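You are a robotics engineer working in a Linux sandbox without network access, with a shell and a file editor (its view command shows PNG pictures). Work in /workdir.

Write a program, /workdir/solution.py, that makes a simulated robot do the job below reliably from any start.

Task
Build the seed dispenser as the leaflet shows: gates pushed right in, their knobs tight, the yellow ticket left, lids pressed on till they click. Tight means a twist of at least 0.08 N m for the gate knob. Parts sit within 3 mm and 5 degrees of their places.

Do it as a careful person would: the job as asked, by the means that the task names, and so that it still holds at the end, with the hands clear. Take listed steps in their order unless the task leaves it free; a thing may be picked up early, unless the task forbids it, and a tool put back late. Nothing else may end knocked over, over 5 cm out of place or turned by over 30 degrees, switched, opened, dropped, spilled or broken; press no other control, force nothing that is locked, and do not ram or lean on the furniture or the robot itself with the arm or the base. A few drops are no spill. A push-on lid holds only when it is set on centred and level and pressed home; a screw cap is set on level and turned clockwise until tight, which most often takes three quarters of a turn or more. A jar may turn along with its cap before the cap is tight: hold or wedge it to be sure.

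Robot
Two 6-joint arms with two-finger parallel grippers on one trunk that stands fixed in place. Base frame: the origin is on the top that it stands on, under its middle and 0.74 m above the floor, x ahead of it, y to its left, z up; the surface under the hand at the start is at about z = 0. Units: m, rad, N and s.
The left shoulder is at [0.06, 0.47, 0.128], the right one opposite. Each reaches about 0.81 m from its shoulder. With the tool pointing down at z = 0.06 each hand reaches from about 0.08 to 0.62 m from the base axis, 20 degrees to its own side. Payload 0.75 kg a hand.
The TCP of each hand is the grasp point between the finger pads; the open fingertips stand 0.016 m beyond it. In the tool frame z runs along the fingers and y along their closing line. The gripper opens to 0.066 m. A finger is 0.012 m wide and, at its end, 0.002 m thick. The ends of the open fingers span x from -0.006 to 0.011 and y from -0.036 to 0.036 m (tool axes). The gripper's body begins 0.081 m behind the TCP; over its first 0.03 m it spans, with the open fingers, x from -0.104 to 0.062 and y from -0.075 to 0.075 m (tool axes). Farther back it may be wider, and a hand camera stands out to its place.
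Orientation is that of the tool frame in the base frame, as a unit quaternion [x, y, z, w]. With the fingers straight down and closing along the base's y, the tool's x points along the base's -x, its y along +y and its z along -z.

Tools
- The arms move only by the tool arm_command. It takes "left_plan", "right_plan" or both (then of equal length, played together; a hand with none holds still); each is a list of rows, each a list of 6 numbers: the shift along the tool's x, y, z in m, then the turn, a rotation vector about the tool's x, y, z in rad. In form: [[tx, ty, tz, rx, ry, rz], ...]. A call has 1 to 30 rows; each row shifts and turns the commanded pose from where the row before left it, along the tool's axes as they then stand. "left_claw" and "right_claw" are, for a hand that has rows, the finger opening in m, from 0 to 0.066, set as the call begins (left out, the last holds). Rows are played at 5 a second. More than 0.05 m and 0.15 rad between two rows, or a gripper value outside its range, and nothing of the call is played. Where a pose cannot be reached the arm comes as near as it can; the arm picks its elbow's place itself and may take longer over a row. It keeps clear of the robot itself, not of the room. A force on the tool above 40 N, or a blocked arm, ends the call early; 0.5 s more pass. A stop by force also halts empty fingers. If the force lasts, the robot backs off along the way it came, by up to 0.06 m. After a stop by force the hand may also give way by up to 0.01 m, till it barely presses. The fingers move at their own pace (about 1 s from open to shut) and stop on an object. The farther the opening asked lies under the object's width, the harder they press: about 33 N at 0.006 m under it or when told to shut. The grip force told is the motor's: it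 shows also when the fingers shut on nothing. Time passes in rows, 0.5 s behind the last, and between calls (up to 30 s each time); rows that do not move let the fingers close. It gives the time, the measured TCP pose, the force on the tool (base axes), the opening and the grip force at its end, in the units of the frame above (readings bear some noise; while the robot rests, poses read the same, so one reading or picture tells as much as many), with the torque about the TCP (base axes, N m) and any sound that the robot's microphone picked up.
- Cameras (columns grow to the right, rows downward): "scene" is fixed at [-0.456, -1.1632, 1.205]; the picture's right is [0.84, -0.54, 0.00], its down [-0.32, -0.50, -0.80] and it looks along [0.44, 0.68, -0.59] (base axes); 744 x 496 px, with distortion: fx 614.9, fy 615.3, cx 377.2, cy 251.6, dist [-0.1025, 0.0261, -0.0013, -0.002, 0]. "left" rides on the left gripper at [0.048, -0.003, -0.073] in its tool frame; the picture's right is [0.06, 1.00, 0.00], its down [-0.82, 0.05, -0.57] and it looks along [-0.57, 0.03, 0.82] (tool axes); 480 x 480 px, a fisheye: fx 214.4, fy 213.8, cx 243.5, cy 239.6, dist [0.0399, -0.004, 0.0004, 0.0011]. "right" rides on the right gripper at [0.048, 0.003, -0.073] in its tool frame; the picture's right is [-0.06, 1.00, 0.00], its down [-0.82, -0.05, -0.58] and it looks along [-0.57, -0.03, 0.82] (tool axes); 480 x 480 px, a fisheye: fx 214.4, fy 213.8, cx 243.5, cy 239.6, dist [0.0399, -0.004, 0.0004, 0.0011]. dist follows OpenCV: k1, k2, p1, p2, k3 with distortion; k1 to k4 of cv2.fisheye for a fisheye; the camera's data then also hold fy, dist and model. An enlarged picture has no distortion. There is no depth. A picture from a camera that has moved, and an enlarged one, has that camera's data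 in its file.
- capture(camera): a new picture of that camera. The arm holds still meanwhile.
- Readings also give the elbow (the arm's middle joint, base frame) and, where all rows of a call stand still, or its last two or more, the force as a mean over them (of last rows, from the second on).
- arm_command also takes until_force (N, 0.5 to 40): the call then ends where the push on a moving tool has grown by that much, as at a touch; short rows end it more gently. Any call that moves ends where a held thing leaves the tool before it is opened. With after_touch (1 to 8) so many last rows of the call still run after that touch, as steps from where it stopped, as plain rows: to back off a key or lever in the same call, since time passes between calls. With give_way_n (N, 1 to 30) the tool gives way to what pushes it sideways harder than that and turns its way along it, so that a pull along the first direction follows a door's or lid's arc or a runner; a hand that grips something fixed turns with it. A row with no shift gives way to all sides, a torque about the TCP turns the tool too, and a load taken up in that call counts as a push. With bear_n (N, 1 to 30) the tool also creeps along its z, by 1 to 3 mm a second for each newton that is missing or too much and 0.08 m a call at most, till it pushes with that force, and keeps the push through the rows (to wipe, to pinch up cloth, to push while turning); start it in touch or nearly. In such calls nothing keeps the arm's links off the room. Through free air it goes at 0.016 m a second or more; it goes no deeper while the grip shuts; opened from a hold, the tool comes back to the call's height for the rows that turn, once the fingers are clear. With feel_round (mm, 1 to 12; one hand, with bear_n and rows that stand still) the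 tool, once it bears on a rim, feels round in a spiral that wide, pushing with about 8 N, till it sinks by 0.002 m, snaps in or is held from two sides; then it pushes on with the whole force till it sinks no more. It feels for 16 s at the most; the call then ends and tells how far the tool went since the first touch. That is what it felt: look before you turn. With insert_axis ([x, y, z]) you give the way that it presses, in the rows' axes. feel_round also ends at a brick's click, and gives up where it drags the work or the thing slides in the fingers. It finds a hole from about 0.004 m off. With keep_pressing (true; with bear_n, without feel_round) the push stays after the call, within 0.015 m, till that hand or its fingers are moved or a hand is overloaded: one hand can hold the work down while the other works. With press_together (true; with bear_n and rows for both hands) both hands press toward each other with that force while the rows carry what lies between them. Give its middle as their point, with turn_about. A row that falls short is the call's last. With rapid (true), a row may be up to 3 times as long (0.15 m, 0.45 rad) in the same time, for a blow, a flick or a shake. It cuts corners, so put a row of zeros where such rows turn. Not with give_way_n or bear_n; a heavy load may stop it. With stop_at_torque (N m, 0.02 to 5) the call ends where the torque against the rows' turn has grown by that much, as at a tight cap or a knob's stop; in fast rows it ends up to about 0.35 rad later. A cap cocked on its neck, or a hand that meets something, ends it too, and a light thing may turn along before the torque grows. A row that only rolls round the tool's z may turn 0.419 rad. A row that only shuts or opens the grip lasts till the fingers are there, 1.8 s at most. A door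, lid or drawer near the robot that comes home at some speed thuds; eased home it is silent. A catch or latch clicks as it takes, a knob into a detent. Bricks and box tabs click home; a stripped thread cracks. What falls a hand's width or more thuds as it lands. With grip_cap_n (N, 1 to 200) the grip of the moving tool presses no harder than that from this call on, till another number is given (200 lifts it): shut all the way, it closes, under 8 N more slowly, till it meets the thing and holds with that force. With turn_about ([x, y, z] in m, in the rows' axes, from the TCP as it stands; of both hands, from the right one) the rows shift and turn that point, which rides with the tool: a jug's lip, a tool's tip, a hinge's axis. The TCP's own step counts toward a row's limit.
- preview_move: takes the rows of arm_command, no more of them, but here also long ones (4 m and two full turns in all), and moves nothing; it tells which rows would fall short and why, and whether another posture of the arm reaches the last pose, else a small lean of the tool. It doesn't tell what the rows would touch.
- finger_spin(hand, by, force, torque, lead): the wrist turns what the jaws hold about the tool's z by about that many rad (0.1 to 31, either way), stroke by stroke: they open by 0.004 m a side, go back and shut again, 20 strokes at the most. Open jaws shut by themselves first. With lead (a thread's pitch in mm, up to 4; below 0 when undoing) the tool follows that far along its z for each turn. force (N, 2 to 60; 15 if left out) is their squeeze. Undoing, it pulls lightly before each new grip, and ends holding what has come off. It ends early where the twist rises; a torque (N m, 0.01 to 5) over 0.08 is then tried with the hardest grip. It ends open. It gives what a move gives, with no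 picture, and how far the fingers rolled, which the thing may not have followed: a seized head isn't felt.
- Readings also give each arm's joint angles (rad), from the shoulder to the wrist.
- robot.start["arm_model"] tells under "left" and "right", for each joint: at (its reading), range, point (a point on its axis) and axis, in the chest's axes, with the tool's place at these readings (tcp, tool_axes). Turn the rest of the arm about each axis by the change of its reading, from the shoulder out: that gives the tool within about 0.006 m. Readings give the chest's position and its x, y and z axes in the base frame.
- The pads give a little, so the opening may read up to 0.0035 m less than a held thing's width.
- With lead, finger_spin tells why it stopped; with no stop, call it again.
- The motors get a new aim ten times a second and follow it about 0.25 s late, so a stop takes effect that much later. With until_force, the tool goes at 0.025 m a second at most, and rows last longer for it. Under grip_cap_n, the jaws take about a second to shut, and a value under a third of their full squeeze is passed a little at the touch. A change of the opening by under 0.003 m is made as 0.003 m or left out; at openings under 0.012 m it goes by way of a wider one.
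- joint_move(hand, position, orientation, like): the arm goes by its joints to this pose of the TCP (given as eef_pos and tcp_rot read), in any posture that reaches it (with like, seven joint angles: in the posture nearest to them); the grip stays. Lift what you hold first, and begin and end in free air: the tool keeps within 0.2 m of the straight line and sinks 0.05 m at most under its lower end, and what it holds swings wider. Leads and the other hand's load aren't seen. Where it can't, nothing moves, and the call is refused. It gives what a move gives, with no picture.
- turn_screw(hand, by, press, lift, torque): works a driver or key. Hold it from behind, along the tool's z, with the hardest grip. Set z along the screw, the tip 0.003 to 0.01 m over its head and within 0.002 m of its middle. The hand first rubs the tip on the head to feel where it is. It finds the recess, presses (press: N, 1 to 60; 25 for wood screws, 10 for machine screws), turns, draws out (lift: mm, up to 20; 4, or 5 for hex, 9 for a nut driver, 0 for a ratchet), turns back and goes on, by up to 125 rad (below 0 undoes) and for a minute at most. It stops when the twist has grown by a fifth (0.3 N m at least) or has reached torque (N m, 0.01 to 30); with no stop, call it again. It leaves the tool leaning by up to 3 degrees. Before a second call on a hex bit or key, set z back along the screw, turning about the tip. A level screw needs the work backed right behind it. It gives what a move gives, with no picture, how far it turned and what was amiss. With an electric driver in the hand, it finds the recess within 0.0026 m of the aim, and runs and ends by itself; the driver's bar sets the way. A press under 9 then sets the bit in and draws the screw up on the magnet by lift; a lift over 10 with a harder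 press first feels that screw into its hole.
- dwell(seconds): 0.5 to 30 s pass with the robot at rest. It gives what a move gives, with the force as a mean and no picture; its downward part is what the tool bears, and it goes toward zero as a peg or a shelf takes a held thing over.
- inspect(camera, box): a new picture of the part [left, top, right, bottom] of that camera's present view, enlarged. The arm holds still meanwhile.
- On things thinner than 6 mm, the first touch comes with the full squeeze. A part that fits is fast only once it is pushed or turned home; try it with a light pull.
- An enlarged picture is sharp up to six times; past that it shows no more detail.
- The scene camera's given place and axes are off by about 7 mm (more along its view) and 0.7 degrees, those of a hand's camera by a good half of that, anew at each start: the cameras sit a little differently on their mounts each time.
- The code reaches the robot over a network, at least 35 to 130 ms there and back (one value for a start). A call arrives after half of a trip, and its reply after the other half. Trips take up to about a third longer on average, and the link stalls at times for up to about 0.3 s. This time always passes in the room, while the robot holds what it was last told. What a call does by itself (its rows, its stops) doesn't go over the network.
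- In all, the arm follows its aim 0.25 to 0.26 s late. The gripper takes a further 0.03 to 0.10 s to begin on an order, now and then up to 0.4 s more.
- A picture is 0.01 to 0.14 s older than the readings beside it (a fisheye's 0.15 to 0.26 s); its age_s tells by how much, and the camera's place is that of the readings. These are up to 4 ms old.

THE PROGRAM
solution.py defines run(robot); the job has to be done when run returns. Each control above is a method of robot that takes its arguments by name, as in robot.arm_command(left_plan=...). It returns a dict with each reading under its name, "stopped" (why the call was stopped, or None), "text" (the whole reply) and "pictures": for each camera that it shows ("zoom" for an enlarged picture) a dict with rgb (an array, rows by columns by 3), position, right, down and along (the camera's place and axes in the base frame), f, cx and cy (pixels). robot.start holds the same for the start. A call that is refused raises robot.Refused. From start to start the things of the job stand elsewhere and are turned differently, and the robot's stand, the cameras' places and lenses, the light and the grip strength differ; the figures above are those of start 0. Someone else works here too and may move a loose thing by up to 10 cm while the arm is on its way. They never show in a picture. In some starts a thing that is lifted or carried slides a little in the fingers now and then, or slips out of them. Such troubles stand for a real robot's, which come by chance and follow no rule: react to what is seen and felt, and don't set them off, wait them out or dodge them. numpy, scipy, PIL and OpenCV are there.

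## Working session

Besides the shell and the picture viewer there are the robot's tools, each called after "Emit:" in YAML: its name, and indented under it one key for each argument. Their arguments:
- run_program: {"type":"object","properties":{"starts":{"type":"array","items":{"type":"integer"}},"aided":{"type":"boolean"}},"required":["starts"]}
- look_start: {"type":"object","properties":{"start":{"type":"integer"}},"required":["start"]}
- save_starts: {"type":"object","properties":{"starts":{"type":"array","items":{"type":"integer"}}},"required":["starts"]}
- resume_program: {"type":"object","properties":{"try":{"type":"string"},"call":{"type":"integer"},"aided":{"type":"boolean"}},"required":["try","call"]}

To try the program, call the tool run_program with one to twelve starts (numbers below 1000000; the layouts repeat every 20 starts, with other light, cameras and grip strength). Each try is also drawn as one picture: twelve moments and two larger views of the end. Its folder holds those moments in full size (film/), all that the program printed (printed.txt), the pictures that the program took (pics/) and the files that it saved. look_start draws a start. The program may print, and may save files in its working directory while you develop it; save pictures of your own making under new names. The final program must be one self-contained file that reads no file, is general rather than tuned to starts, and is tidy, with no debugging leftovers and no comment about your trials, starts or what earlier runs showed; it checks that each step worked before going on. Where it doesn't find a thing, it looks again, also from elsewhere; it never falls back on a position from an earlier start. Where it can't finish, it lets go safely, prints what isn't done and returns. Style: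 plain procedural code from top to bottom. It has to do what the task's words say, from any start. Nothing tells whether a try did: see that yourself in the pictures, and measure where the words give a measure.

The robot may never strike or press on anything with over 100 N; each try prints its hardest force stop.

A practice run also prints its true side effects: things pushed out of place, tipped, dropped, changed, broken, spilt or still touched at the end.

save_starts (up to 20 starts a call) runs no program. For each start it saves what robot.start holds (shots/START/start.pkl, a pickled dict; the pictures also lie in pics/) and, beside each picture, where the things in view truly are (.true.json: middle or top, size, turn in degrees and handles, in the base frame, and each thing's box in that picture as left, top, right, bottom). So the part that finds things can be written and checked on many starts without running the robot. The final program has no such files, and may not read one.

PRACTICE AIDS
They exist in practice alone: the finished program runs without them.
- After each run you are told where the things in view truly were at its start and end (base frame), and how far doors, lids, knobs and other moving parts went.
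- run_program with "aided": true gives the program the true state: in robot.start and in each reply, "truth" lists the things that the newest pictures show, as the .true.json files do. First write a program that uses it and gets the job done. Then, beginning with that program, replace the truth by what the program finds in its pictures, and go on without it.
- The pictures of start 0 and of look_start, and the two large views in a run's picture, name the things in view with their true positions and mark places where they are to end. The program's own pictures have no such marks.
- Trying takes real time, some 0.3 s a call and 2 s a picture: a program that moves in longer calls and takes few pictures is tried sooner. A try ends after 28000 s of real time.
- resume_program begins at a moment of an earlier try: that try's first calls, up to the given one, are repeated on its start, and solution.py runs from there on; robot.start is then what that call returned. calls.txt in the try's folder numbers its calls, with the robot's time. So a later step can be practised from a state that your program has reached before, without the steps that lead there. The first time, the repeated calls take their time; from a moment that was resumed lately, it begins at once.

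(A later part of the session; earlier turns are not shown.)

```bash
cd /workdir; cat src/c_kin.py src/d_edge.py src/e_belief.py
```

```text
# ---------------------------------------------------------------- the arms' kinematics

HANDS = ("left", "right")
SHOULDER = {"left": np.array([0.06, 0.47, 0.128]), "right": np.array([0.06, -0.47, 0.128])}
MIRROR = {"left": np.array([-1, 1, 1, -1, 1, -1]), "right": np.ones(6)}
UPPER_ARM, FOREARM, WRIST = np.array([0.05955, 0, 0.3]), 0.3, 0.1997
LINKS = np.array([[0, 0, 0], [0, 0, 0], UPPER_ARM, [0, 0, FOREARM], [0, 0, 0], [0, 0, 0]])
AXES = np.eye(3)[[2, 1, 1, 2, 1, 2]]
LOWEST = np.array([-2.95, -1.75, 0.45, -2.95, -1.75, -2.95])
HIGHEST = np.array([2.95, 1.17, 2.9, 2.95, 2.14, 2.95])


def arm_frames(hand, q):
    """The tool's pose at the joint angles q, and the place and axis of each joint."""
    R, at = np.eye(3), SHOULDER[hand]
    places, axes = [], []
    for link, axis, sign, angle in zip(LINKS, AXES, MIRROR[hand], q):
        at = at + R @ link
        places.append(at)
        axes.append(R @ axis * sign)
        R = R @ turn(axis * sign * angle)
    T = np.eye(4)
    T[:3, :3], T[:3, 3] = R, at + WRIST * R[:, 2]
    return T, np.array(places), np.array(axes)


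def tool_at(hand, q):
    return arm_frames(hand, q)[0]


def jacobian(hand, q):
    """How the tool moves (base axes) with each joint."""
    T, places, axes = arm_frames(hand, q)
    return np.vstack([np.cross(axes, T[:3, 3] - places).T, axes.T])


def joints_for(hand, T):
    """The joint angles that put the tool at T with the wrist bent down, or None if there are none."""
    x, y, z = T[:3, 3] - WRIST * T[:3, 2] - SHOULDER[hand]
    upper, lean = np.linalg.norm(UPPER_ARM), np.arctan2(UPPER_ARM[0], UPPER_ARM[2])
    cosine = (x * x + y * y + z * z - upper ** 2 - FOREARM ** 2) / (2 * upper * FOREARM)
    if abs(cosine) > 1:
        return None
    bend, waist = np.arccos(cosine), np.arctan2(y, x)
    shoulder = np.arctan2(np.hypot(x, y), z) - np.arctan2(FOREARM * np.sin(bend), upper + FOREARM * cosine) - lean
    M = (turn([0, 0, waist]) @ turn([0, shoulder + bend + lean, 0])).T @ T[:3, :3]
    q = MIRROR[hand] * [waist, shoulder, bend + lean, np.arctan2(M[1, 2], M[0, 2]), np.arccos(M[2, 2].clip(-1, 1)),
                        np.arctan2(M[2, 1], -M[2, 0])]
    return q if (q > LOWEST).all() and (q < HIGHEST).all() and q[4] > 0.25 else None


def read_joints(reply, hand):
    """The joint angles of a reply, refined by its finer reading of the tool's place."""
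    q = np.array(reply[hand + "_joint angles"])[[0, 1, 3, 4, 5, 6]]
    J = jacobian(hand, q)[:3]
    miss = reply[hand + "_eef_pos"] - tool_at(hand, q)[:3, 3]
    return q + J.T @ np.linalg.solve(J @ J.T + 0.01 * np.eye(3), miss)


def camera_pose(picture):
    u, _, v = np.linalg.svd(np.c_[picture["right"], picture["down"], picture["along"]])
    C = np.eye(4)
    C[:3, :3], C[:3, 3] = u @ v, picture["position"]
    return C


def pointing(x, y, z, yaw=0.0, tilt=0.0):
    """A tool pose with the fingers down, closing along y and the camera in front, turned by yaw and
    then tilted about the closing line so that the fingers point away from the camera's side."""
    return pose(x, y, z, yaw, 180 - tilt)


def weight_on_joints(hand, q):
    """Roughly the torque that the arm's own weight puts on each joint."""
    T, places, axes = arm_frames(hand, q)
    torque = np.zeros(6)
    for weight, at, joints in ((8, places[1:3].mean(0), 2), (7, places[2:4].mean(0), 3), (9, places[3] + 0.07 * T[:3, 2], 6)):
        arm = at - places[:joints]
        torque[:joints] += weight * (arm[:, 0] * axes[:joints, 1] - arm[:, 1] * axes[:joints, 0])
    return torque


# ---------------------------------------------------------------- fitting models to pictures

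def project(view, points):
    return points[..., :2] / points[..., 2:] * view["f"] + [view["cx"], view["cy"]]


def prepare(picture):
    """Adds the picture's tones, stretched in the shadows, and the grain of their slopes."""
    view = dict(picture)
    view["tone"] = cv2.GaussianBlur(np.log(picture["rgb"].astype(np.float32) + 40), (0, 0), 0.7)
    slope = np.linalg.norm(view["tone"][:, 2:] - view["tone"][:, :-2], axis=2) / 2
    view["grain"] = max(0.003, float(np.median(slope)))
    return view


def sight(view, model, T, blockers=(), margin=3):
    """The model's visible crease points at the pose T (camera frame), with their picture normals and
    how far they move along these for a small motion of the model."""
    X = carry(T, model["points"])
    X[:, 2] = X[:, 2].clip(0.005)
    uv = project(view, X)
    size = view["rgb"].shape[1::-1]
    index = np.flatnonzero((X[:, 2] > 0.01) & (uv > margin).all(1) & (uv < np.subtract(size, margin + 1)).all(1))
    index = index[~hidden(model["points"][index], inv(T)[:3, 3], model["opaque"])]
    for other, U in blockers:
        back = inv(U)
        index = index[~hidden(carry(back, X[index]), back[:3, 3], other["opaque"])]
    X, uv = X[index], uv[index]
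    way = model["tangents"][index] @ T[:3, :3].T
    flat = way[:, :2] - X[:, :2] / X[:, 2:] * way[:, 2:]
    length = np.linalg.norm(flat, axis=1) + 1e-9
    normal = np.c_[-flat[:, 1], flat[:, 0]] / length[:, None]
    pull = np.c_[normal, -(normal * X[:, :2]).sum(1) / X[:, 2]] * (view["f"] / X[:, 2:]) @ T[:3, :3]
    return {"index": index, "uv": uv, "normal": normal, "weight": length.clip(0, 1),
            "J": np.c_[pull, np.cross(model["points"][index], pull)]}


def edges_along(view, uv, normal, reach):
    """For each point, the strength (0 to 1) and exact offset of the picture's edges along its normal."""
    steps = np.arange(-reach - 2, reach + 3, dtype=np.float32)
    side = np.c_[normal[:, 1], -normal[:, 0]]
    slopes = []
    for aside in (-3, -1.5, 0, 1.5, 3):
        at = (uv + aside * side)[:, None, :] + steps[None, :, None] * normal[:, None, :]
        line = cv2.remap(view["tone"], at.astype(np.float32), None, cv2.INTER_LINEAR, borderMode=cv2.BORDER_REPLICATE)
        slopes.append((line[:, 2:] - line[:, :-2]) / 2)
    slope = np.linalg.norm(sum(slopes), axis=2) / 5
    uneven = np.linalg.norm(slopes[0] + slopes[1] - slopes[3] - slopes[4], axis=2) / 4
    before, here, after = slope[:, :-2], slope[:, 1:-1], slope[:, 2:]
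    clean = (here - uneven[:, 1:-1] - 0.5 * view["grain"]).clip(0)
    strength = np.where((here > before) & (here >= after), clean ** 2 / (clean ** 2 + (3 * view["grain"]) ** 2), 0)
    strength *= 0.6 + 0.4 * here / (here + 0.1)
    offset = steps[2:-2] + (0.5 * (after - before) / np.maximum(2 * here - before - after, 1e-6)).clip(-0.5, 0.5)
    return strength, offset


def gather(views, model, T, blockers):
    """sight() for several views, whose entry 'eye' is the camera's pose in the frame of T."""
    return [sight(v, model, inv(v["eye"]) @ T, [(m, inv(v["eye"]) @ U) for m, U in blockers]) for v in views]


def measure(views, seen, reach):
    found = [edges_along(v, s["uv"], s["normal"], reach) for v, s in zip(views, seen) if len(s["uv"])]
    weight = np.concatenate([s["weight"] for s in seen])
    return np.vstack([f[0] for f in found]) * weight[:, None], np.vstack([f[1] for f in found]), weight


def attraction(strength, offset, width):
    """For each place along a point's normal: how well the best edge nearby suits, and where it is."""
    span = int(2.5 * width) + 1
    size = strength.shape[1]
    padded = np.pad(strength, ((0, 0), (span, span)))
    where = np.pad(offset, ((0, 0), (span, span)))
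    best, power, target = np.zeros_like(strength), np.zeros_like(strength), np.zeros_like(offset)
    for k in range(2 * span + 1):
        value = padded[:, k:k + size] * np.float32(np.exp(-0.5 * ((k - span) / width) ** 2))
        better = value > best
        best = np.where(better, value, best)
        power = np.where(better, padded[:, k:k + size], power)
        target = np.where(better, where[:, k:k + size], target)
    return power, target


def settle(A, strength, offset, z, widths, keep, centre=0):
    """Moves many guesses z (whitened pose changes) to their nearest fits; the best come first."""
    rows = np.arange(len(A))
    reach = strength.shape[1] // 2
    outer = (A[:, :, None] * A[:, None, :]).reshape(len(A), -1)
    share = min(1.0, 60 / len(A))
    for width, count in zip(widths, keep):
        power, target = attraction(strength, offset, width)
        for step in range(5):
            s = z @ A.T
            cell = np.rint(s + reach).astype(int).clip(0, 2 * reach)
            aim = target[rows, cell]
            w = power[rows, cell] * np.exp(-0.5 * ((aim - s) / width) ** 2) * share
            score = w.sum(1) - 0.25 * ((z + centre) ** 2).sum(1)
            if step in (0, 4):
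                order = np.argsort(-score)[:count]
                z, w, aim, score = z[order], w[order], aim[order], score[order]
            if step < 4:
                w = w / width ** 2
                H = (w @ outer).reshape(len(z), A.shape[1], -1) + np.eye(A.shape[1])
                z = np.linalg.solve(H, ((w * aim) @ A - centre)[:, :, None])[:, :, 0]
    return z, score, H[0]


def polish(views, model, T, prior, root, blockers):
    """The nearest fit to T, its covariance, and how much of the model it finds in the pictures."""
    for widths in ((2.0, 1.2), (1.0, 0.7)):
        seen = gather(views, model, T, blockers)
        J = np.vstack([s["J"] for s in seen])
        if len(J) < 12:
            return {"pose": T, "cov": root @ root.T, "match": 0.0, "score": 0.0, "count": len(J)}
        strength, offset, weight = measure(views, seen, 6)
        centre = np.linalg.solve(root, untwist(inv(prior) @ T))
        z, score, H = settle(J @ root, strength, offset, np.zeros((1, 6)), widths, (1, 1), centre)
        T = T @ twist(root @ z[0])
    near = (strength * np.exp(-0.5 * (offset - (J @ root @ z[0])[:, None]) ** 2)).max(1)
    match = near.sum() / weight.sum()
    return {"pose": T, "cov": root @ np.linalg.inv(H) @ root.T, "match": match, "count": len(J),
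            "score": 60 * match - 0.25 * ((centre + z[0]) ** 2).sum()}


def fit(views, model, prior, cov, blockers=()):
    """The model's pose that suits the pictures best, near a prior pose with the covariance cov (model axes)."""
    root = np.linalg.cholesky(cov + 1e-12 * np.eye(6))
    seen = gather(views, model, prior, blockers)
    total = sum(len(s["uv"]) for s in seen)
    if total < 12:
        return {"pose": prior, "cov": cov, "match": 0.0, "score": 0.0, "count": total}
    dice = np.random.default_rng(0)
    for s in seen:
        chosen = dice.random(len(s["uv"])) < 400 / total
        s.update({key: value[chosen] for key, value in s.items()})
    A = np.vstack([s["J"] for s in seen]) @ root
    blur = np.percentile(np.linalg.norm(A, axis=1), 80)
    strength, offset, _ = measure(views, seen, int(np.clip(3 * blur, 6, 90)))
    width = float(np.clip(blur / 5, 1.5, 5))
    z = dice.normal(size=(5000 if blur > 4 else 300, 6)) * 1.2
    z[0] = 0
    z = settle(A.astype(np.float32), strength, offset, z.astype(np.float32), (width, 0.6 * width + 0.4, 1.2), (300, 100, 60))[0]
    starts = []
    for guess in z:
        if len(starts) < 3 and all(np.sqrt(np.mean((A @ (guess - other)) ** 2)) > 1.5 for other in starts):
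            starts.append(guess)
    fits = [polish(views, model, prior @ twist(root @ guess), prior, root, blockers) for guess in starts]
    return max(fits, key=lambda f: f["score"])


def edge_maps(view, cell):
    """For eight directions, how near each place of the picture lies to an edge that runs that way.
    The maps are coarser than the picture by the factor cell."""
    shrink = max(1.0, cell / 2.5)
    tone = view["tone"]
    if shrink > 1:
        tone = cv2.resize(tone, None, fx=1 / shrink, fy=1 / shrink, interpolation=cv2.INTER_AREA)
    gx, gy = cv2.Sobel(tone, cv2.CV_32F, 1, 0, scale=0.125), cv2.Sobel(tone, cv2.CV_32F, 0, 1, scale=0.125)
    xx, yy, xy = [cv2.GaussianBlur(p.sum(2), (0, 0), 0.8) for p in (gx * gx, gy * gy, gx * gy)]
    power = np.hypot(xx - yy, 2 * xy)
    angle = 0.5 * np.arctan2(2 * xy, xx - yy)
    strength = power / (power + max(0.025, 4 * view["grain"]) ** 2)
    radius = cell / shrink
    disc = cv2.getStructuringElement(cv2.MORPH_ELLIPSE, (2 * int(0.5 * radius + 0.5) + 1,) * 2)
    maps = []
    for k in range(8):
        near = cv2.dilate(strength * np.cos(angle - k * np.pi / 8) ** 16, disc)
        near = cv2.GaussianBlur(near, (0, 0), 0.6 * radius) - 0.6 * cv2.GaussianBlur(near, (0, 0), 4 * radius)
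        maps.append(np.pad(near[1:-1, 1:-1], 1))
    return np.array(maps), shrink


def sweep(view, model, around, reach, turn, step=0.003, most=6):
    """Likely poses of a model that is shifted by up to reach (along x and y) and turned by up to
    turn degrees from the pose around, staying on its level."""
    back = inv(view["eye"])
    depth = max(0.05, carry(back, around[:3, 3])[2])
    maps, shrink = edge_maps(view, step * view["f"] / depth)
    rows, columns = maps.shape[1:]
    grid = np.stack(np.meshgrid(*[np.arange(-r, r + step / 2, step) for r in np.ones(2) * reach]), -1)
    shifts = (grid.reshape(-1, 2) @ back[:3, :2].T).astype(np.float32)
    radius = np.percentile(np.linalg.norm(model["points"][:, :2], axis=1), 80)
    count = int(np.ceil(turn * DEG * radius / (1.3 * step)))
    found = []
    wide = dict(view, f=1.0, cx=50.0, cy=50.0, rgb=np.empty((100, 100, 0)))
    for yaw in np.linspace(-turn, turn, 2 * count + 1):
        T = pose(*around[:3, 3]) @ pose(yaw=yaw) @ pose(*-around[:3, 3]) @ around
        seen = sight(wide, model, back @ T)
        usable = np.flatnonzero(seen["weight"] > 0.4)
        if len(usable) < 8:
            continue
        chosen = usable[np.linspace(0, len(usable) - 1, min(len(usable), 130)).astype(int)]
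        layer = np.rint(np.arctan2(seen["normal"][chosen, 1], seen["normal"][chosen, 0]) * 8 / np.pi).astype(int) % 8
        X = carry(back @ T, model["points"][seen["index"][chosen]]).astype(np.float32)
        scale = np.float32(view["f"] / shrink) / (X[:, 2:] + shifts[:, 2]).clip(0.01)
        u = ((X[:, :1] + shifts[:, 0]) * scale + np.float32((view["cx"] + 0.5) / shrink)).clip(0, columns - 1)
        v = ((X[:, 1:2] + shifts[:, 1]) * scale + np.float32((view["cy"] + 0.5) / shrink)).clip(0, rows - 1)
        cells = (layer[:, None].astype(np.int32) * rows + v.astype(np.int32)) * columns + u.astype(np.int32)
        score = maps.ravel()[cells].mean(0).reshape(grid.shape[:2])
        for i, j in np.argwhere((score == cv2.dilate(score, np.ones((5, 5)))) & (score > 0.6 * score.max())):
            found.append((score[i, j], pose(*grid[i, j]) @ T))
    best = []
    for score, T in sorted(found, key=lambda f: -f[0]):
        if all(np.linalg.norm(untwist(inv(T) @ other) * [1, 1, 1, radius, radius, radius]) > 3 * step for other in best):
            best.append(T)
            if len(best) == most:
                break
    return best


# ---------------------------------------------------------------- what is known about where things are
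#
# One Kalman filter holds the arms' errors, the cameras' places and every part's pose in the frame of what
# carries it (the table, a hand or another part). Each entry has six uncertain numbers.

state = SimpleNamespace()
DRIFT = spread(0.8, 0.25)


class Trouble(Exception):
    """A step did not go as it should."""


def believe(name, parent, value, cov):
    """Starts a new estimate, independent of all others."""
    if name not in state.slot:
        state.slot[name] = slice(len(state.cov), len(state.cov) + 6)
        state.cov = np.pad(state.cov, (0, 6))
    slot = state.slot[name]
    state.cov[slot, :] = state.cov[:, slot] = 0
    state.cov[slot, slot] = cov
    state.value[name], state.parent[name] = value, parent


def loosen(name, cov):
    state.cov[state.slot[name], state.slot[name]] += cov


def start_beliefs(robot):
    state.robot, state.reply = robot, robot.start
    state.slot, state.value, state.parent, state.cov = {}, {}, {}, np.zeros((0, 0))
    state.q, state.aim, state.looked_from, state.lead = {}, {}, {}, {}
    state.things, state.mounted = [], []
    state.lens = {hand: {key: robot.start["pictures"][hand][key] for key in ("f", "fy", "cx", "cy", "dist")} for hand in HANDS}
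    for hand in HANDS:
        state.q[hand] = state.aim[hand] = state.looked_from[hand] = read_joints(robot.start, hand)
        mount = inv(tool_at(hand, state.q[hand])) @ camera_pose(robot.start["pictures"][hand])
        believe(hand + " offsets", None, np.zeros(6), np.eye(6) * (1.5 * DEG) ** 2)
        believe(hand + " sag", None, np.zeros(6), np.diag(np.array([0.01, 0.25, 0.35, 1, 1, 0.01]) * DEG) ** 2)
        believe(hand + " base", None, pose(*SHOULDER[hand]), spread(2, 0.3))
        believe(hand + " drift", None, np.eye(4), DRIFT)
        believe(hand + " camera", hand, mount, spread(3.5, 0.6))
        believe(hand + " fingers", hand, np.eye(4), spread((2, 0.3, 1), (0.3, 1, 0.3)))


def true_tool(hand, q):
    """Where the tool truly is when the joints read q."""
    T = tool_at(hand, q + state.value[hand + " offsets"] + state.value[hand + " sag"] * weight_on_joints(hand, q))
    T[:3, 3] -= SHOULDER[hand]
    return state.value[hand + " base"] @ T @ state.value[hand + " drift"]


def where(name):
    """A thing's believed pose in the base frame."""
    if name is None:
        return np.eye(4)
    if name in HANDS:
        return state.tool[name]
    return where(state.parent[name]) @ state.value[name]


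def refresh():
    state.tool = {hand: true_tool(hand, state.q[hand]) for hand in HANDS}


def dependence(name):
    """How a thing's pose (as a motion in the base frame) depends on the filter's numbers."""
    if name is None:
        return np.zeros((6, len(state.cov)))
    if name not in HANDS:
        J = dependence(state.parent[name])
        J[:, state.slot[name]] = adjoint(where(name))
        return J
    J = dependence(None)
    _, places, axes = arm_frames(name, state.q[name])
    J[:, state.slot[name + " offsets"]] = np.vstack([np.cross(places, axes).T, axes.T])
    J[:, state.slot[name + " sag"]] = J[:, state.slot[name + " offsets"]] * weight_on_joints(name, state.q[name])
    J[:, state.slot[name + " base"]] = adjoint(state.value[name + " base"])
    J[:, state.slot[name + " drift"]] = adjoint(where(name))
    return J


def relative(name, other):
    """How a thing's pose against another's depends on the filter's numbers, and its covariance (own axes)."""
    H = adjoint(inv(where(name))) @ (dependence(name) - dependence(other))
    return H, H @ state.cov @ H.T


def let_drift():
    """What is left of an arm's error after calibration changes as the arm moves."""
    for hand in HANDS:
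        moved = np.linalg.norm((state.q[hand] - state.looked_from[hand]) * [1, 1, 1, 0.6, 0.6, 0.4])
        if moved < 1e-3:
            continue
        kept = 0.99 * np.exp(-0.5 * (moved / 0.35) ** 2)
        name = hand + " drift"
        state.value[name] = twist(kept * untwist(state.value[name]))
        state.cov[state.slot[name], :] *= kept
        state.cov[:, state.slot[name]] *= kept
        loosen(name, (1 - kept ** 2) * DRIFT)
        state.looked_from[hand] = state.q[hand]
    refresh()


def absorb(H, information, pull):
    """Takes in a measurement of H times the filter's numbers, given as its information matrix and vector."""
    PH = state.cov @ H.T
    gain = PH @ np.linalg.inv(np.eye(6) + information @ H @ PH)
    change = gain @ pull
    state.cov -= gain @ information @ PH.T
    state.cov = (state.cov + state.cov.T) / 2
    for name, slot in state.slot.items():
        value = state.value[name]
        state.value[name] = value + change[slot] if value.ndim == 1 else value @ twist(change[slot])
    refresh()


def carried_by(name, carrier):
    while name is not None and name != carrier:
        name = state.parent.get(name)
    return name == carrier


def held_in(hand):
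    return [name for name in state.things if state.parent[name] == hand]


def opening_of(hand):
    return state.reply[hand + "_opening"]


def hand_bodies(T, opening):
    return [(FINGERS[s], T @ pose(0, s * opening / 2)) for s in SIDES] + [(PALM, T)]


def link_bodies(hand, q):
    _, places, axes = arm_frames(hand, q)
    bodies = []
    for start, end in ((places[1], places[2]), (places[2], places[3])):
        along = (end - start) / np.linalg.norm(end - start)
        T = pose(*start)
        T[:3, :3] = np.c_[np.cross(axes[1], along), axes[1], along]
        bodies.append((ARM_LINK, T))
    return bodies


def arm_bodies(hand):
    return hand_bodies(where(hand), opening_of(hand)) + link_bodies(hand, state.q[hand])


def thing_bodies(but=()):
    return [(MODELS[kind_of(name)], where(name)) for name in state.things if name not in but]


def other_hand(hand):
    return HANDS[1 - HANDS.index(hand)]
```

```bash
cd /workdir; cat src/f_move.py src/g_look.py src/h_find.py
```

```text
# ---------------------------------------------------------------- moving

# How far a joint's command has to lead it, backward and forward, against its friction.
FRICTION = np.array([[-0.12, -0.9, -0.4, -0.2, -0.25, -0.15], [0.1, 0.5, 0.35, 0.25, 0.2, 0.15]]) * DEG
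PARKED = {"left": pointing(0.27, 0.42, 0.26), "right": pointing(0.25, -0.36, 0.26)}


def note(reply):
    state.reply = reply
    for hand in HANDS:
        state.q[hand] = read_joints(reply, hand)
    refresh()
    return reply


def joints_to(hand, T):
    """The joint readings at which the tool is truly at T, or None if it is out of reach."""
    wanted = T
    for attempt in range(3):
        q = joints_for(hand, wanted)
        if q is None:
            return None
        wanted = wanted @ inv(true_tool(hand, q)) @ T
    return joints_for(hand, wanted)


def reach_for(hand, T):
    q = joints_to(hand, T)
    if q is None:
        raise Trouble("the %s arm can't reach where it has to" % hand)
    return q


def span(hand, a, b):
    """How far the tool's far ends move between two sets of joint angles."""
    d = untwist(inv(tool_at(hand, a)) @ tool_at(hand, b))
    return max(np.linalg.norm(d[:3]), 0.25 * np.linalg.norm(d[3:]), 0.25 * np.abs(b - a).max())


def subdivide(hand, path, step):
    points = [path[0]]
    for end in path[1:]:
        start = points[-1]
        middle = (start + end) / 2
        count = max(1, int(np.ceil((span(hand, start, middle) + span(hand, middle, end)) / step)))
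        points += [start + (end - start) * (k + 1) / count for k in range(count)]
    return points


def send(hand, path, step=0.025, rest=0, claw=None):
    """Commands the arm along joint angles, at most step a row, and then rests for some rows."""
    poses = [tool_at(hand, q) for q in subdivide(hand, [state.aim[hand]] + list(path), step)]
    rows = [untwist(inv(a) @ b).tolist() for a, b in zip(poses, poses[1:])] + [[0.0] * 6] * rest
    for first in range(0, len(rows), 30):
        order = {hand + "_plan": rows[first:first + 30]}
        if claw is not None:
            order[hand + "_claw"] = float(np.clip(claw, 0, 0.066))
        if note(state.robot.arm_command(**order))["stopped"]:
            state.aim[hand] = state.q[hand]
            raise Trouble("the %s arm was stopped: %s" % (hand, state.reply["stopped"]))
    state.aim[hand] = path[-1]


def set_claw(hand, opening):
    send(hand, [state.aim[hand]], rest=2, claw=opening)
    for attempt in range(4):
        before = opening_of(hand)
        send(hand, [state.aim[hand]])
        if abs(opening_of(hand) - before) < 0.0004:
            break


def nudge(hand, T, learn=True, step=0.01):
    """One short move to the true pose T. Each joint's command leads it by its friction, which is learnt on the way."""
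    start, goal = state.q[hand], reach_for(hand, T)
    way = np.sign(goal - start) * (np.abs(goal - start) > np.array([0.03, 0.04, 0.06, 0.1, 0.1, 0.15]) * DEG)
    lead, side, joints = state.lead[hand], (way > 0).astype(int), np.arange(6)
    send(hand, [np.where(way != 0, goal + lead[side, joints], state.aim[hand])], step)
    if learn:
        moved = (state.q[hand] - start) * way > 0.06 * DEG
        now = state.aim[hand] - state.q[hand]
        lead[side, joints] += np.where(moved, 0.6 * (now - lead[side, joints]), way * 0.08 * DEG)
        state.lead[hand] = lead.clip(FRICTION - DEG, FRICTION + DEG)


def steer(hand, T, point=(0, 0, 0), within=(1, 1, 1), tries=8):
    """Brings a point of the tool to where it is at the pose T, to within so many mm along the base's axes."""
    for attempt in range(tries + 1):
        miss = carry(T, point) - carry(where(hand), point)
        skewed = np.linalg.norm(untwist(inv(T) @ where(hand))[3:])
        if (np.abs(miss) < np.multiply(within, MM)).all() and skewed < 0.8 * DEG * min(2.0, max(1.0, min(within))):
            return True
        if attempt < tries:
            nudge(hand, T)
    return False


def glide(hand, T, step=0.012, rest=0):
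    """A straight move to the true pose T."""
    start = where(hand)
    change = untwist(inv(start) @ T)
    count = max(1, int(np.ceil(max(np.linalg.norm(change[:3]), 0.25 * np.linalg.norm(change[3:])) / step)))
    path = [state.q[hand]] + [reach_for(hand, start @ twist(change * (k + 1) / count)) for k in range(count)]
    offset, commands = state.aim[hand] - state.q[hand], []
    for before, after in zip(path, path[1:]):
        way = np.sign(after - before) * (np.abs(after - before) > 0.03 * DEG)
        offset = np.where(way != 0, state.lead[hand][(way > 0).astype(int), np.arange(6)], offset)
        commands.append(after + offset)
    send(hand, commands, 0.03, rest)


def raised(T, height):
    return pose(0, 0, height) @ T


# ---------------------------------------------------------------- keeping clear

def obstacles_for(hand, but=(), other_arm=True):
    """All that a hand must not meet, with the bounds that make a quick first test."""
    bodies = thing_bodies(list(but) + held_in(hand)) + [(POLE, np.eye(4))] + state.unknown
    if other_arm:
        bodies += arm_bodies(other_hand(hand))
    return {"bodies": [(model, inv(T)) for model, T in bodies],
            "low": np.array([carry(T, corners_of(model)).min(0) for model, T in bodies]),
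            "high": np.array([carry(T, corners_of(model)).max(0) for model, T in bodies])}


def clearance(bodies, obstacles, enough=0.02):
    """The least gap between some bodies and the obstacles or the table, told up to enough."""
    least = enough
    for model, T in bodies:
        points = carry(T, model["points"][::max(1, len(model["points"]) // 200)])
        least = min(least, points[:, 2].min())
        near = (obstacles["low"] < points.max(0) + enough).all(1) & (obstacles["high"] > points.min(0) - enough).all(1)
        for k in np.flatnonzero(near):
            other, back = obstacles["bodies"][k]
            local = carry(back, points)
            local = local[((local > other["low"] - enough) & (local < other["high"] + enough)).all(1)]
            if len(local):
                least = min(least, (other["planes"][:, :, :3] @ local.T + other["planes"][:, :, 3:]).max(1).min())
    return least


def arm_clearance(hand, q, obstacles, opening=None, enough=0.02):
    T = true_tool(hand, q)
    bodies = hand_bodies(T, opening_of(hand) if opening is None else opening) + link_bodies(hand, q)
    return clearance(bodies + [(MODELS[kind_of(name)], T @ state.value[name]) for name in held_in(hand)], obstacles, enough)


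def lifted(q, angle):
    """The same posture with the upper arm drawn back, which raises the hand and brings it in."""
    return (q + np.array([0, -1, 0.25, 0, 0.5, 0]) * angle).clip(LOWEST, HIGHEST)


def find_path(hand, goal):
    """Joint angles by which the arm gets to the goal in free air, or None."""
    start, obstacles = state.q[hand], obstacles_for(hand)
    ends = [(true_tool(hand, q)[:3, 3], arm_clearance(hand, q, obstacles)) for q in (start, goal)]

    def free(a, b):
        for q in subdivide(hand, [a, b], 0.015)[1:]:
            at = true_tool(hand, q)[:3, 3]
            needed = min([0.018] + [0.6 * gap + 0.1 * np.linalg.norm(at - end) - 0.001 for end, gap in ends])
            if arm_clearance(hand, q, obstacles) < needed:
                return False
        return True

    if free(start, goal):
        return [goal]
    angles = (0, 0.1, 0.2, 0.35, 0.5, 0.7, 0.9)
    ups = [(a, lifted(start, a)) for a in angles if free(start, lifted(start, a))]
    downs = [(b, lifted(goal, b)) for b in angles if free(lifted(goal, b), goal)]
    for _, up, down in sorted(((a + b, up, down) for a, up in ups for b, down in downs), key=lambda way: way[0]):
        if free(up, down):
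            return [up, down, goal]
    return None


def travel(hand, T, claw=None, rest=2):
    """Takes the tool through free air to the true pose T."""
    goal = reach_for(hand, T)
    path = find_path(hand, goal)
    if path is None and not state.parked[other_hand(hand)]:
        park(other_hand(hand))
        path = find_path(hand, goal)
    if path is None:
        raise Trouble("the %s arm has no free way" % hand)
    state.parked[hand] = False
    path = subdivide(hand, [state.aim[hand]] + path, 0.028)[1:]
    last = path[-2] if len(path) > 1 else state.aim[hand]
    send(hand, path[:-1] + [last + (goal - last) * share for share in (0.6, 0.9, 1)], 0.034, rest, claw)
    state.lead[hand] = FRICTION.copy()


def park(hand):
    if not state.parked[hand]:
        state.parked[hand] = True
        travel(hand, PARKED[hand], rest=0)
        state.parked[hand] = True


# ---------------------------------------------------------------- looking

GOOD_MATCH = 0.35


def fisheye_pixels(hand, rays):
    lens = state.lens[hand]
    K = np.array([[lens["f"], 0, lens["cx"]], [0, lens["fy"], lens["cy"]], [0, 0, 1]])
    return cv2.fisheye.distortPoints(np.array([rays], float), K, np.array(lens["dist"], float))[0]


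def photograph(hand, points, margin=0.06):
    """An enlarged picture that shows these points."""
    let_drift()
    X = carry(inv(where(hand + " camera")), points)
    rays = (X[:, :2] / X[:, 2:].clip(0.02)).clip(-1.9, 1.9)
    middle = (rays.min(0) + rays.max(0)) / 2
    half = np.maximum((rays.max(0) - rays.min(0)) / 2 + margin, 0.12)
    a, b, c, d = fisheye_pixels(hand, middle + half * [(-1, -1), (1, -1), (-1, 1), (1, 1)])
    window = np.clip([max(a[0], c[0]), max(a[1], b[1]), min(b[0], d[0]), min(c[1], d[1])], [0, 0, 20, 20], [460, 460, 480, 480])
    window[2:] = np.maximum(window[2:], window[:2] + 20)
    view = prepare(state.robot.inspect(camera=hand, box=[int(round(v)) for v in window])["pictures"]["zoom"])
    view["hand"] = hand
    return view


def outline_of(names):
    return np.vstack([carry(where(name), corners_of(MODELS[kind_of(name)])) for name in names])


def in_the_way(eye, model, T, bodies):
    """Those of the bodies that may hide some of a model from the eye."""
    target = carry(T, middle_of(model)) - eye
    distance = np.linalg.norm(target)
    kept = []
    for other, U in bodies:
        centre = carry(U, middle_of(other)) - eye
        along = np.clip(centre @ target / distance ** 2, 0, 1)
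        if np.linalg.norm(centre - along * target) < radius_of(other) + along * radius_of(model):
            kept.append((other, U))
    return kept


def blockers_for(view, model, T, but):
    hand = view["hand"]
    bodies = thing_bodies(but) + arm_bodies(hand)[:2] + arm_bodies(other_hand(hand))
    return in_the_way(where(hand + " camera")[:3, 3], model, T, bodies)


def body_of(names):
    """One model of several things, in the frame of the first."""
    if len(names) == 1:
        return MODELS[kind_of(names[0])]
    back = inv(where(names[0]))
    return merge([(MODELS[kind_of(name)], back @ where(name)) for name in names])


def fit_in(view, model, T, cov, blockers):
    found = fit([dict(view, eye=where(view["hand"] + " camera"))], model, T, cov, blockers)
    information = np.linalg.inv(found["cov"]) - np.linalg.inv(cov)
    return dict(found, information=information, slope=np.linalg.solve(cov, untwist(inv(T) @ found["pose"])))


def accept(view, name, found, floor, centre):
    """Updates the beliefs by a fit, which is trusted to no better than the covariance floor about a point of the model."""
    change = untwist(inv(where(name)) @ found["pose"])
    about = adjoint(pose(*centre))
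    soften = np.linalg.inv(np.eye(6) + found["information"] @ (about @ floor @ about.T + np.diag(0.05 * change) ** 2))
    absorb(relative(name, view["hand"] + " camera")[0], soften @ found["information"],
           soften @ (found["information"] @ change + found["slope"]))


def guesses(view, model, around, reach, turns, cov, but):
    """Fits of a model that lies level somewhere around a pose, the best first."""
    eye = where(view["hand"] + " camera")
    fits = []
    for T in sweep(dict(view, eye=eye), model, around, reach, turns, step=min(0.004, max(0.002, radius_of(model) / 14))):
        blockers = blockers_for(view, model, T, but)
        fits.append(fit_in(view, model, T, cov, blockers))
        fits[-1]["share"] = fits[-1]["count"] / max(1, (~hidden(model["points"], carry(inv(T), eye[:3, 3]), model["opaque"])).sum())
    return sorted(fits, key=lambda f: -f["match"] * min(1, f["share"] / 0.6))


def sense(view, names, floor=spread(0.2, 0.2)):
    """Fits things, taken as one body, near where they are believed to be. Tells how well they match, or
    None if too little of them is in view."""
    model, T = body_of(names), where(names[0])
    cov = 1.5 * relative(names[0], view["hand"] + " camera")[1] + spread(0.3, 0.2)
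    doubt = np.sqrt(cov[0, 0] + cov[1, 1])
    if doubt > 0.012 and state.parent[names[0]] is None:
        narrowed = np.linalg.inv(np.linalg.inv(cov) + np.linalg.inv(spread((4, 4, 1000), (90, 90, 3))))
        found = (guesses(view, model, T, min(0.08, 2.5 * doubt), 8, narrowed, names) + [{"count": 0}])[0]
    else:
        found = fit_in(view, model, T, cov, blockers_for(view, model, T, names))
    if found["count"] < 20:
        return None
    if found["match"] > GOOD_MATCH:
        accept(view, names[0], found, floor, middle_of(model))
    return found["match"]


def calibrate_fingers(hand):
    """Finds where the camera truly sits on the hand, by the fingers that it sees."""
    for opening in (0.066, 0.03):
        set_claw(hand, opening)
        model, name = finger_creases(opening_of(hand)), hand + " fingers"
        view = photograph(hand, carry(where(name), model["points"]))
        for attempt in range(2):
            cov = relative(name, hand + " camera")[1] + spread(0.3, 0.2)
            found = fit_in(view, model, where(name), cov, ())
            if found["match"] > GOOD_MATCH:
                accept(view, name, found, spread(0.15, 0.15), (0, 0, 0))
    set_claw(hand, 0.066)


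def viewpoints(hand, target, distance, tilt):
    """Reachable tool poses from which the hand's camera looks at a point past the fingers, the handiest first."""
    obstacles, found = obstacles_for(hand), []
    ahead = np.degrees(np.arctan2(*(target - SHOULDER[hand])[1::-1]))
    for lean in (0, 15, 30, 45, 60, 75):
        for aside in (0, -25, 25, -50, 50, -75, 75):
            T = pointing(*target, ahead + aside, lean) @ pose(-0.045, 0, 0.073 - distance)
            q = joints_to(hand, T)
            if q is not None and q[2] > 0.6 and arm_clearance(hand, q, obstacles, enough=0.03) > 0.025:
                found.append((abs(lean - tilt) + 0.3 * abs(aside), T))
    return [T for _, T in sorted(found, key=lambda f: f[0])]


# ---------------------------------------------------------------- finding the parts

# Where the search for each kind begins (x, y, yaw), and how far it is likely turned from that.
SEARCH = {"foot": (0.40, 0.12, 0, 15), "pan": (0.38, 0.32, 95, 45), "bracket": (0.18, 0.31, 0, 45),
          "grid": (0.57, 0.29, 0, 45), "block": (0.46, 0.45, 0, 45), "gate": (0.24, 0.14, 0, 45),
          "spout": (0.35, -0.09, 0, 40), "hopper": (0.46, -0.08, 0, 35), "rack": (0.42, -0.25, 0, 40),
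          "lid": (0.22, -0.05, 0, 45), "knob": (0.2, -0.17, 0, 15)}
ON_TABLE = spread((30, 30, 0.2), (0.1, 0.1, 15))


def level(T, z=0.0):
    return pose(T[0, 3], T[1, 3], z, yaw_of(T))


def with_contents(name):
    return [other for other in state.things if other == name] + \
           [other for other in state.things if other != name and carried_by(other, name)]


def anchor(view, but=(), most=3):
    """Corrects the arm's errors by the known things that fill most of a picture."""
    back, shown = inv(where(view["hand"] + " camera")), []
    for name in state.things:
        if state.parent[name] is None and name not in but:
            model = MODELS[kind_of(name)]
            X = carry(back @ where(name), model["points"])
            uv = project(view, X)
            inside = (X[:, 2] > 0.02) & (uv > 0).all(1) & (uv < 480).all(1)
            if inside.mean() > 0.6:
                shown.append((inside.mean() * radius_of(model), name))
    for _, name in sorted(shown, reverse=True)[:most]:
        sense(view, with_contents(name), spread(0.4, 0.3))


def overlaps(model, T, but):
    """Whether a model at T would stand where a known thing stands."""
    points = carry(T, model["points"])
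    for name in state.things:
        if name not in but and state.parent[name] is None:
            other, local = MODELS[kind_of(name)], carry(inv(where(name)), points)
            if ((local > other["low"] + 0.004) & (local < other["high"] - 0.004))[:, :2].all(1).mean() > 0.1:
                return True
    return False


def nearer_hand(point):
    return "left" if point[1] > 0.02 else "right"


def look_over(centre, reach, height, attempt=0, hand=None):
    """A picture of a square of the table."""
    hand = hand or nearer_hand(centre)
    target = np.array([centre[0], centre[1], 0.3 * height])
    poses = viewpoints(hand, target, min(0.36, 2.2 * reach + 0.7 * height), 10 + 25 * (attempt % 2))
    if not poses:
        park(other_hand(hand))
        poses = viewpoints(hand, target, 0.3, 30)
    if not poses:
        return None
    travel(hand, poses[min(2 * attempt, len(poses) - 1)], claw=None if held_in(hand) else 0.066)
    return photograph(hand, np.array(slab(centre[0], centre[1], 2 * reach, 2 * reach, 0, 0.3 * height)), 0.0)


def enter(name, T):
    """Adds a thing that stands on the table, and what it holds, to the known things."""
    believe(name, None, level(T), ON_TABLE)
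    if name not in state.things:
        state.things.append(name)
        for inner, U in CONTENTS.get(name, ()):
            believe(inner, name, U, spread((0.5, 0.5, 0.3), (1.2, 1.2, 0.5)))
            state.things.append(inner)


def search(names, around, turns, attempt=0):
    """Looks for things of one kind near a pose, and tells which of them it didn't find."""
    kind, names, reach = kind_of(names[0]), list(names), 0.12
    inner = [(MODELS[kind_of(n)], U) for n, U in CONTENTS.get(kind, ()) if n not in state.things or state.parent[n] == kind]
    model = merge([(MODELS[kind], np.eye(4))] + inner)
    view = look_over(around[:3, 3], reach + 0.5 * radius_of(MODELS[kind]), model["high"][2], attempt)
    if view is None:
        return names
    ignored = [other for name in names for other in with_contents(name)]
    anchor(view, ignored)
    believe("probe", None, around, spread(0.01, 0.01))
    doubt = np.sqrt(np.diag(relative("probe", view["hand"] + " camera")[1]))
    cov = spread((3, 3, 0.7 + doubt[2] / MM), (0.3 + doubt[3] / DEG, 0.3 + doubt[4] / DEG, 3))
    for found in guesses(view, model, around, reach, turns, cov, ignored):
        if not names or found["match"] < GOOD_MATCH or overlaps(model, found["pose"], ignored):
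            continue
        close = photograph(view["hand"], carry(found["pose"], corners_of(model)))
        again = fit_in(close, model, found["pose"], cov, blockers_for(close, model, found["pose"], ignored))
        if again["match"] > GOOD_MATCH + 0.05:
            name = names.pop(0)
            enter(name, again["pose"])
            accept(close, name, again, spread(0.4, 0.3), middle_of(model))
            ignored = [other for other in ignored if other not in with_contents(name)]
    return names


def find(names, around, turns):
    """Searches outward from a pose until these things of one kind are found."""
    shifts = [(0, 0), (0, 0)] + sorted(((i * 0.17, j * 0.17) for i in range(-3, 4) for j in range(-5, 6) if i or j),
                                       key=np.linalg.norm)
    for attempt, shift in enumerate(shifts):
        T = pose(*shift) @ around
        if 0.05 < T[0, 3] < 0.72 and abs(T[1, 3] - 0.08) < 0.55 or not any(shift):
            names = search(names, T, turns if attempt == 0 else min(90, 2 * turns), attempt if attempt < 2 else 0)
        if not names:
            return
    raise Trouble("can't find the " + kind_of(names[0]))


def survey():
    """Calibrates both hands and finds every part."""
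    state.parked = {hand: False for hand in HANDS}
    state.unknown = [(build_model([box(100, 750, -380, 380, 0, 125), box(270, 750, 380, 620, 0, 125)], spacing=500), np.eye(4))]
    for hand in HANDS:
        park(hand)
        calibrate_fingers(hand)
    for kind, (x, y, yaw, turns) in SEARCH.items():
        if kind == "spout":
            park("left")
            view = look_over(where("foot")[:3, 3] - [0.05, 0, 0], 0.17, 0.03, hand="right")
            if view is not None:
                anchor(view)
        names = [kind + " 1", kind + " 2"] if kind in ("gate", "spout", "hopper", "lid", "knob") else [kind]
        find(names, pose(x, y, 0, yaw), turns)
    state.unknown = []
```

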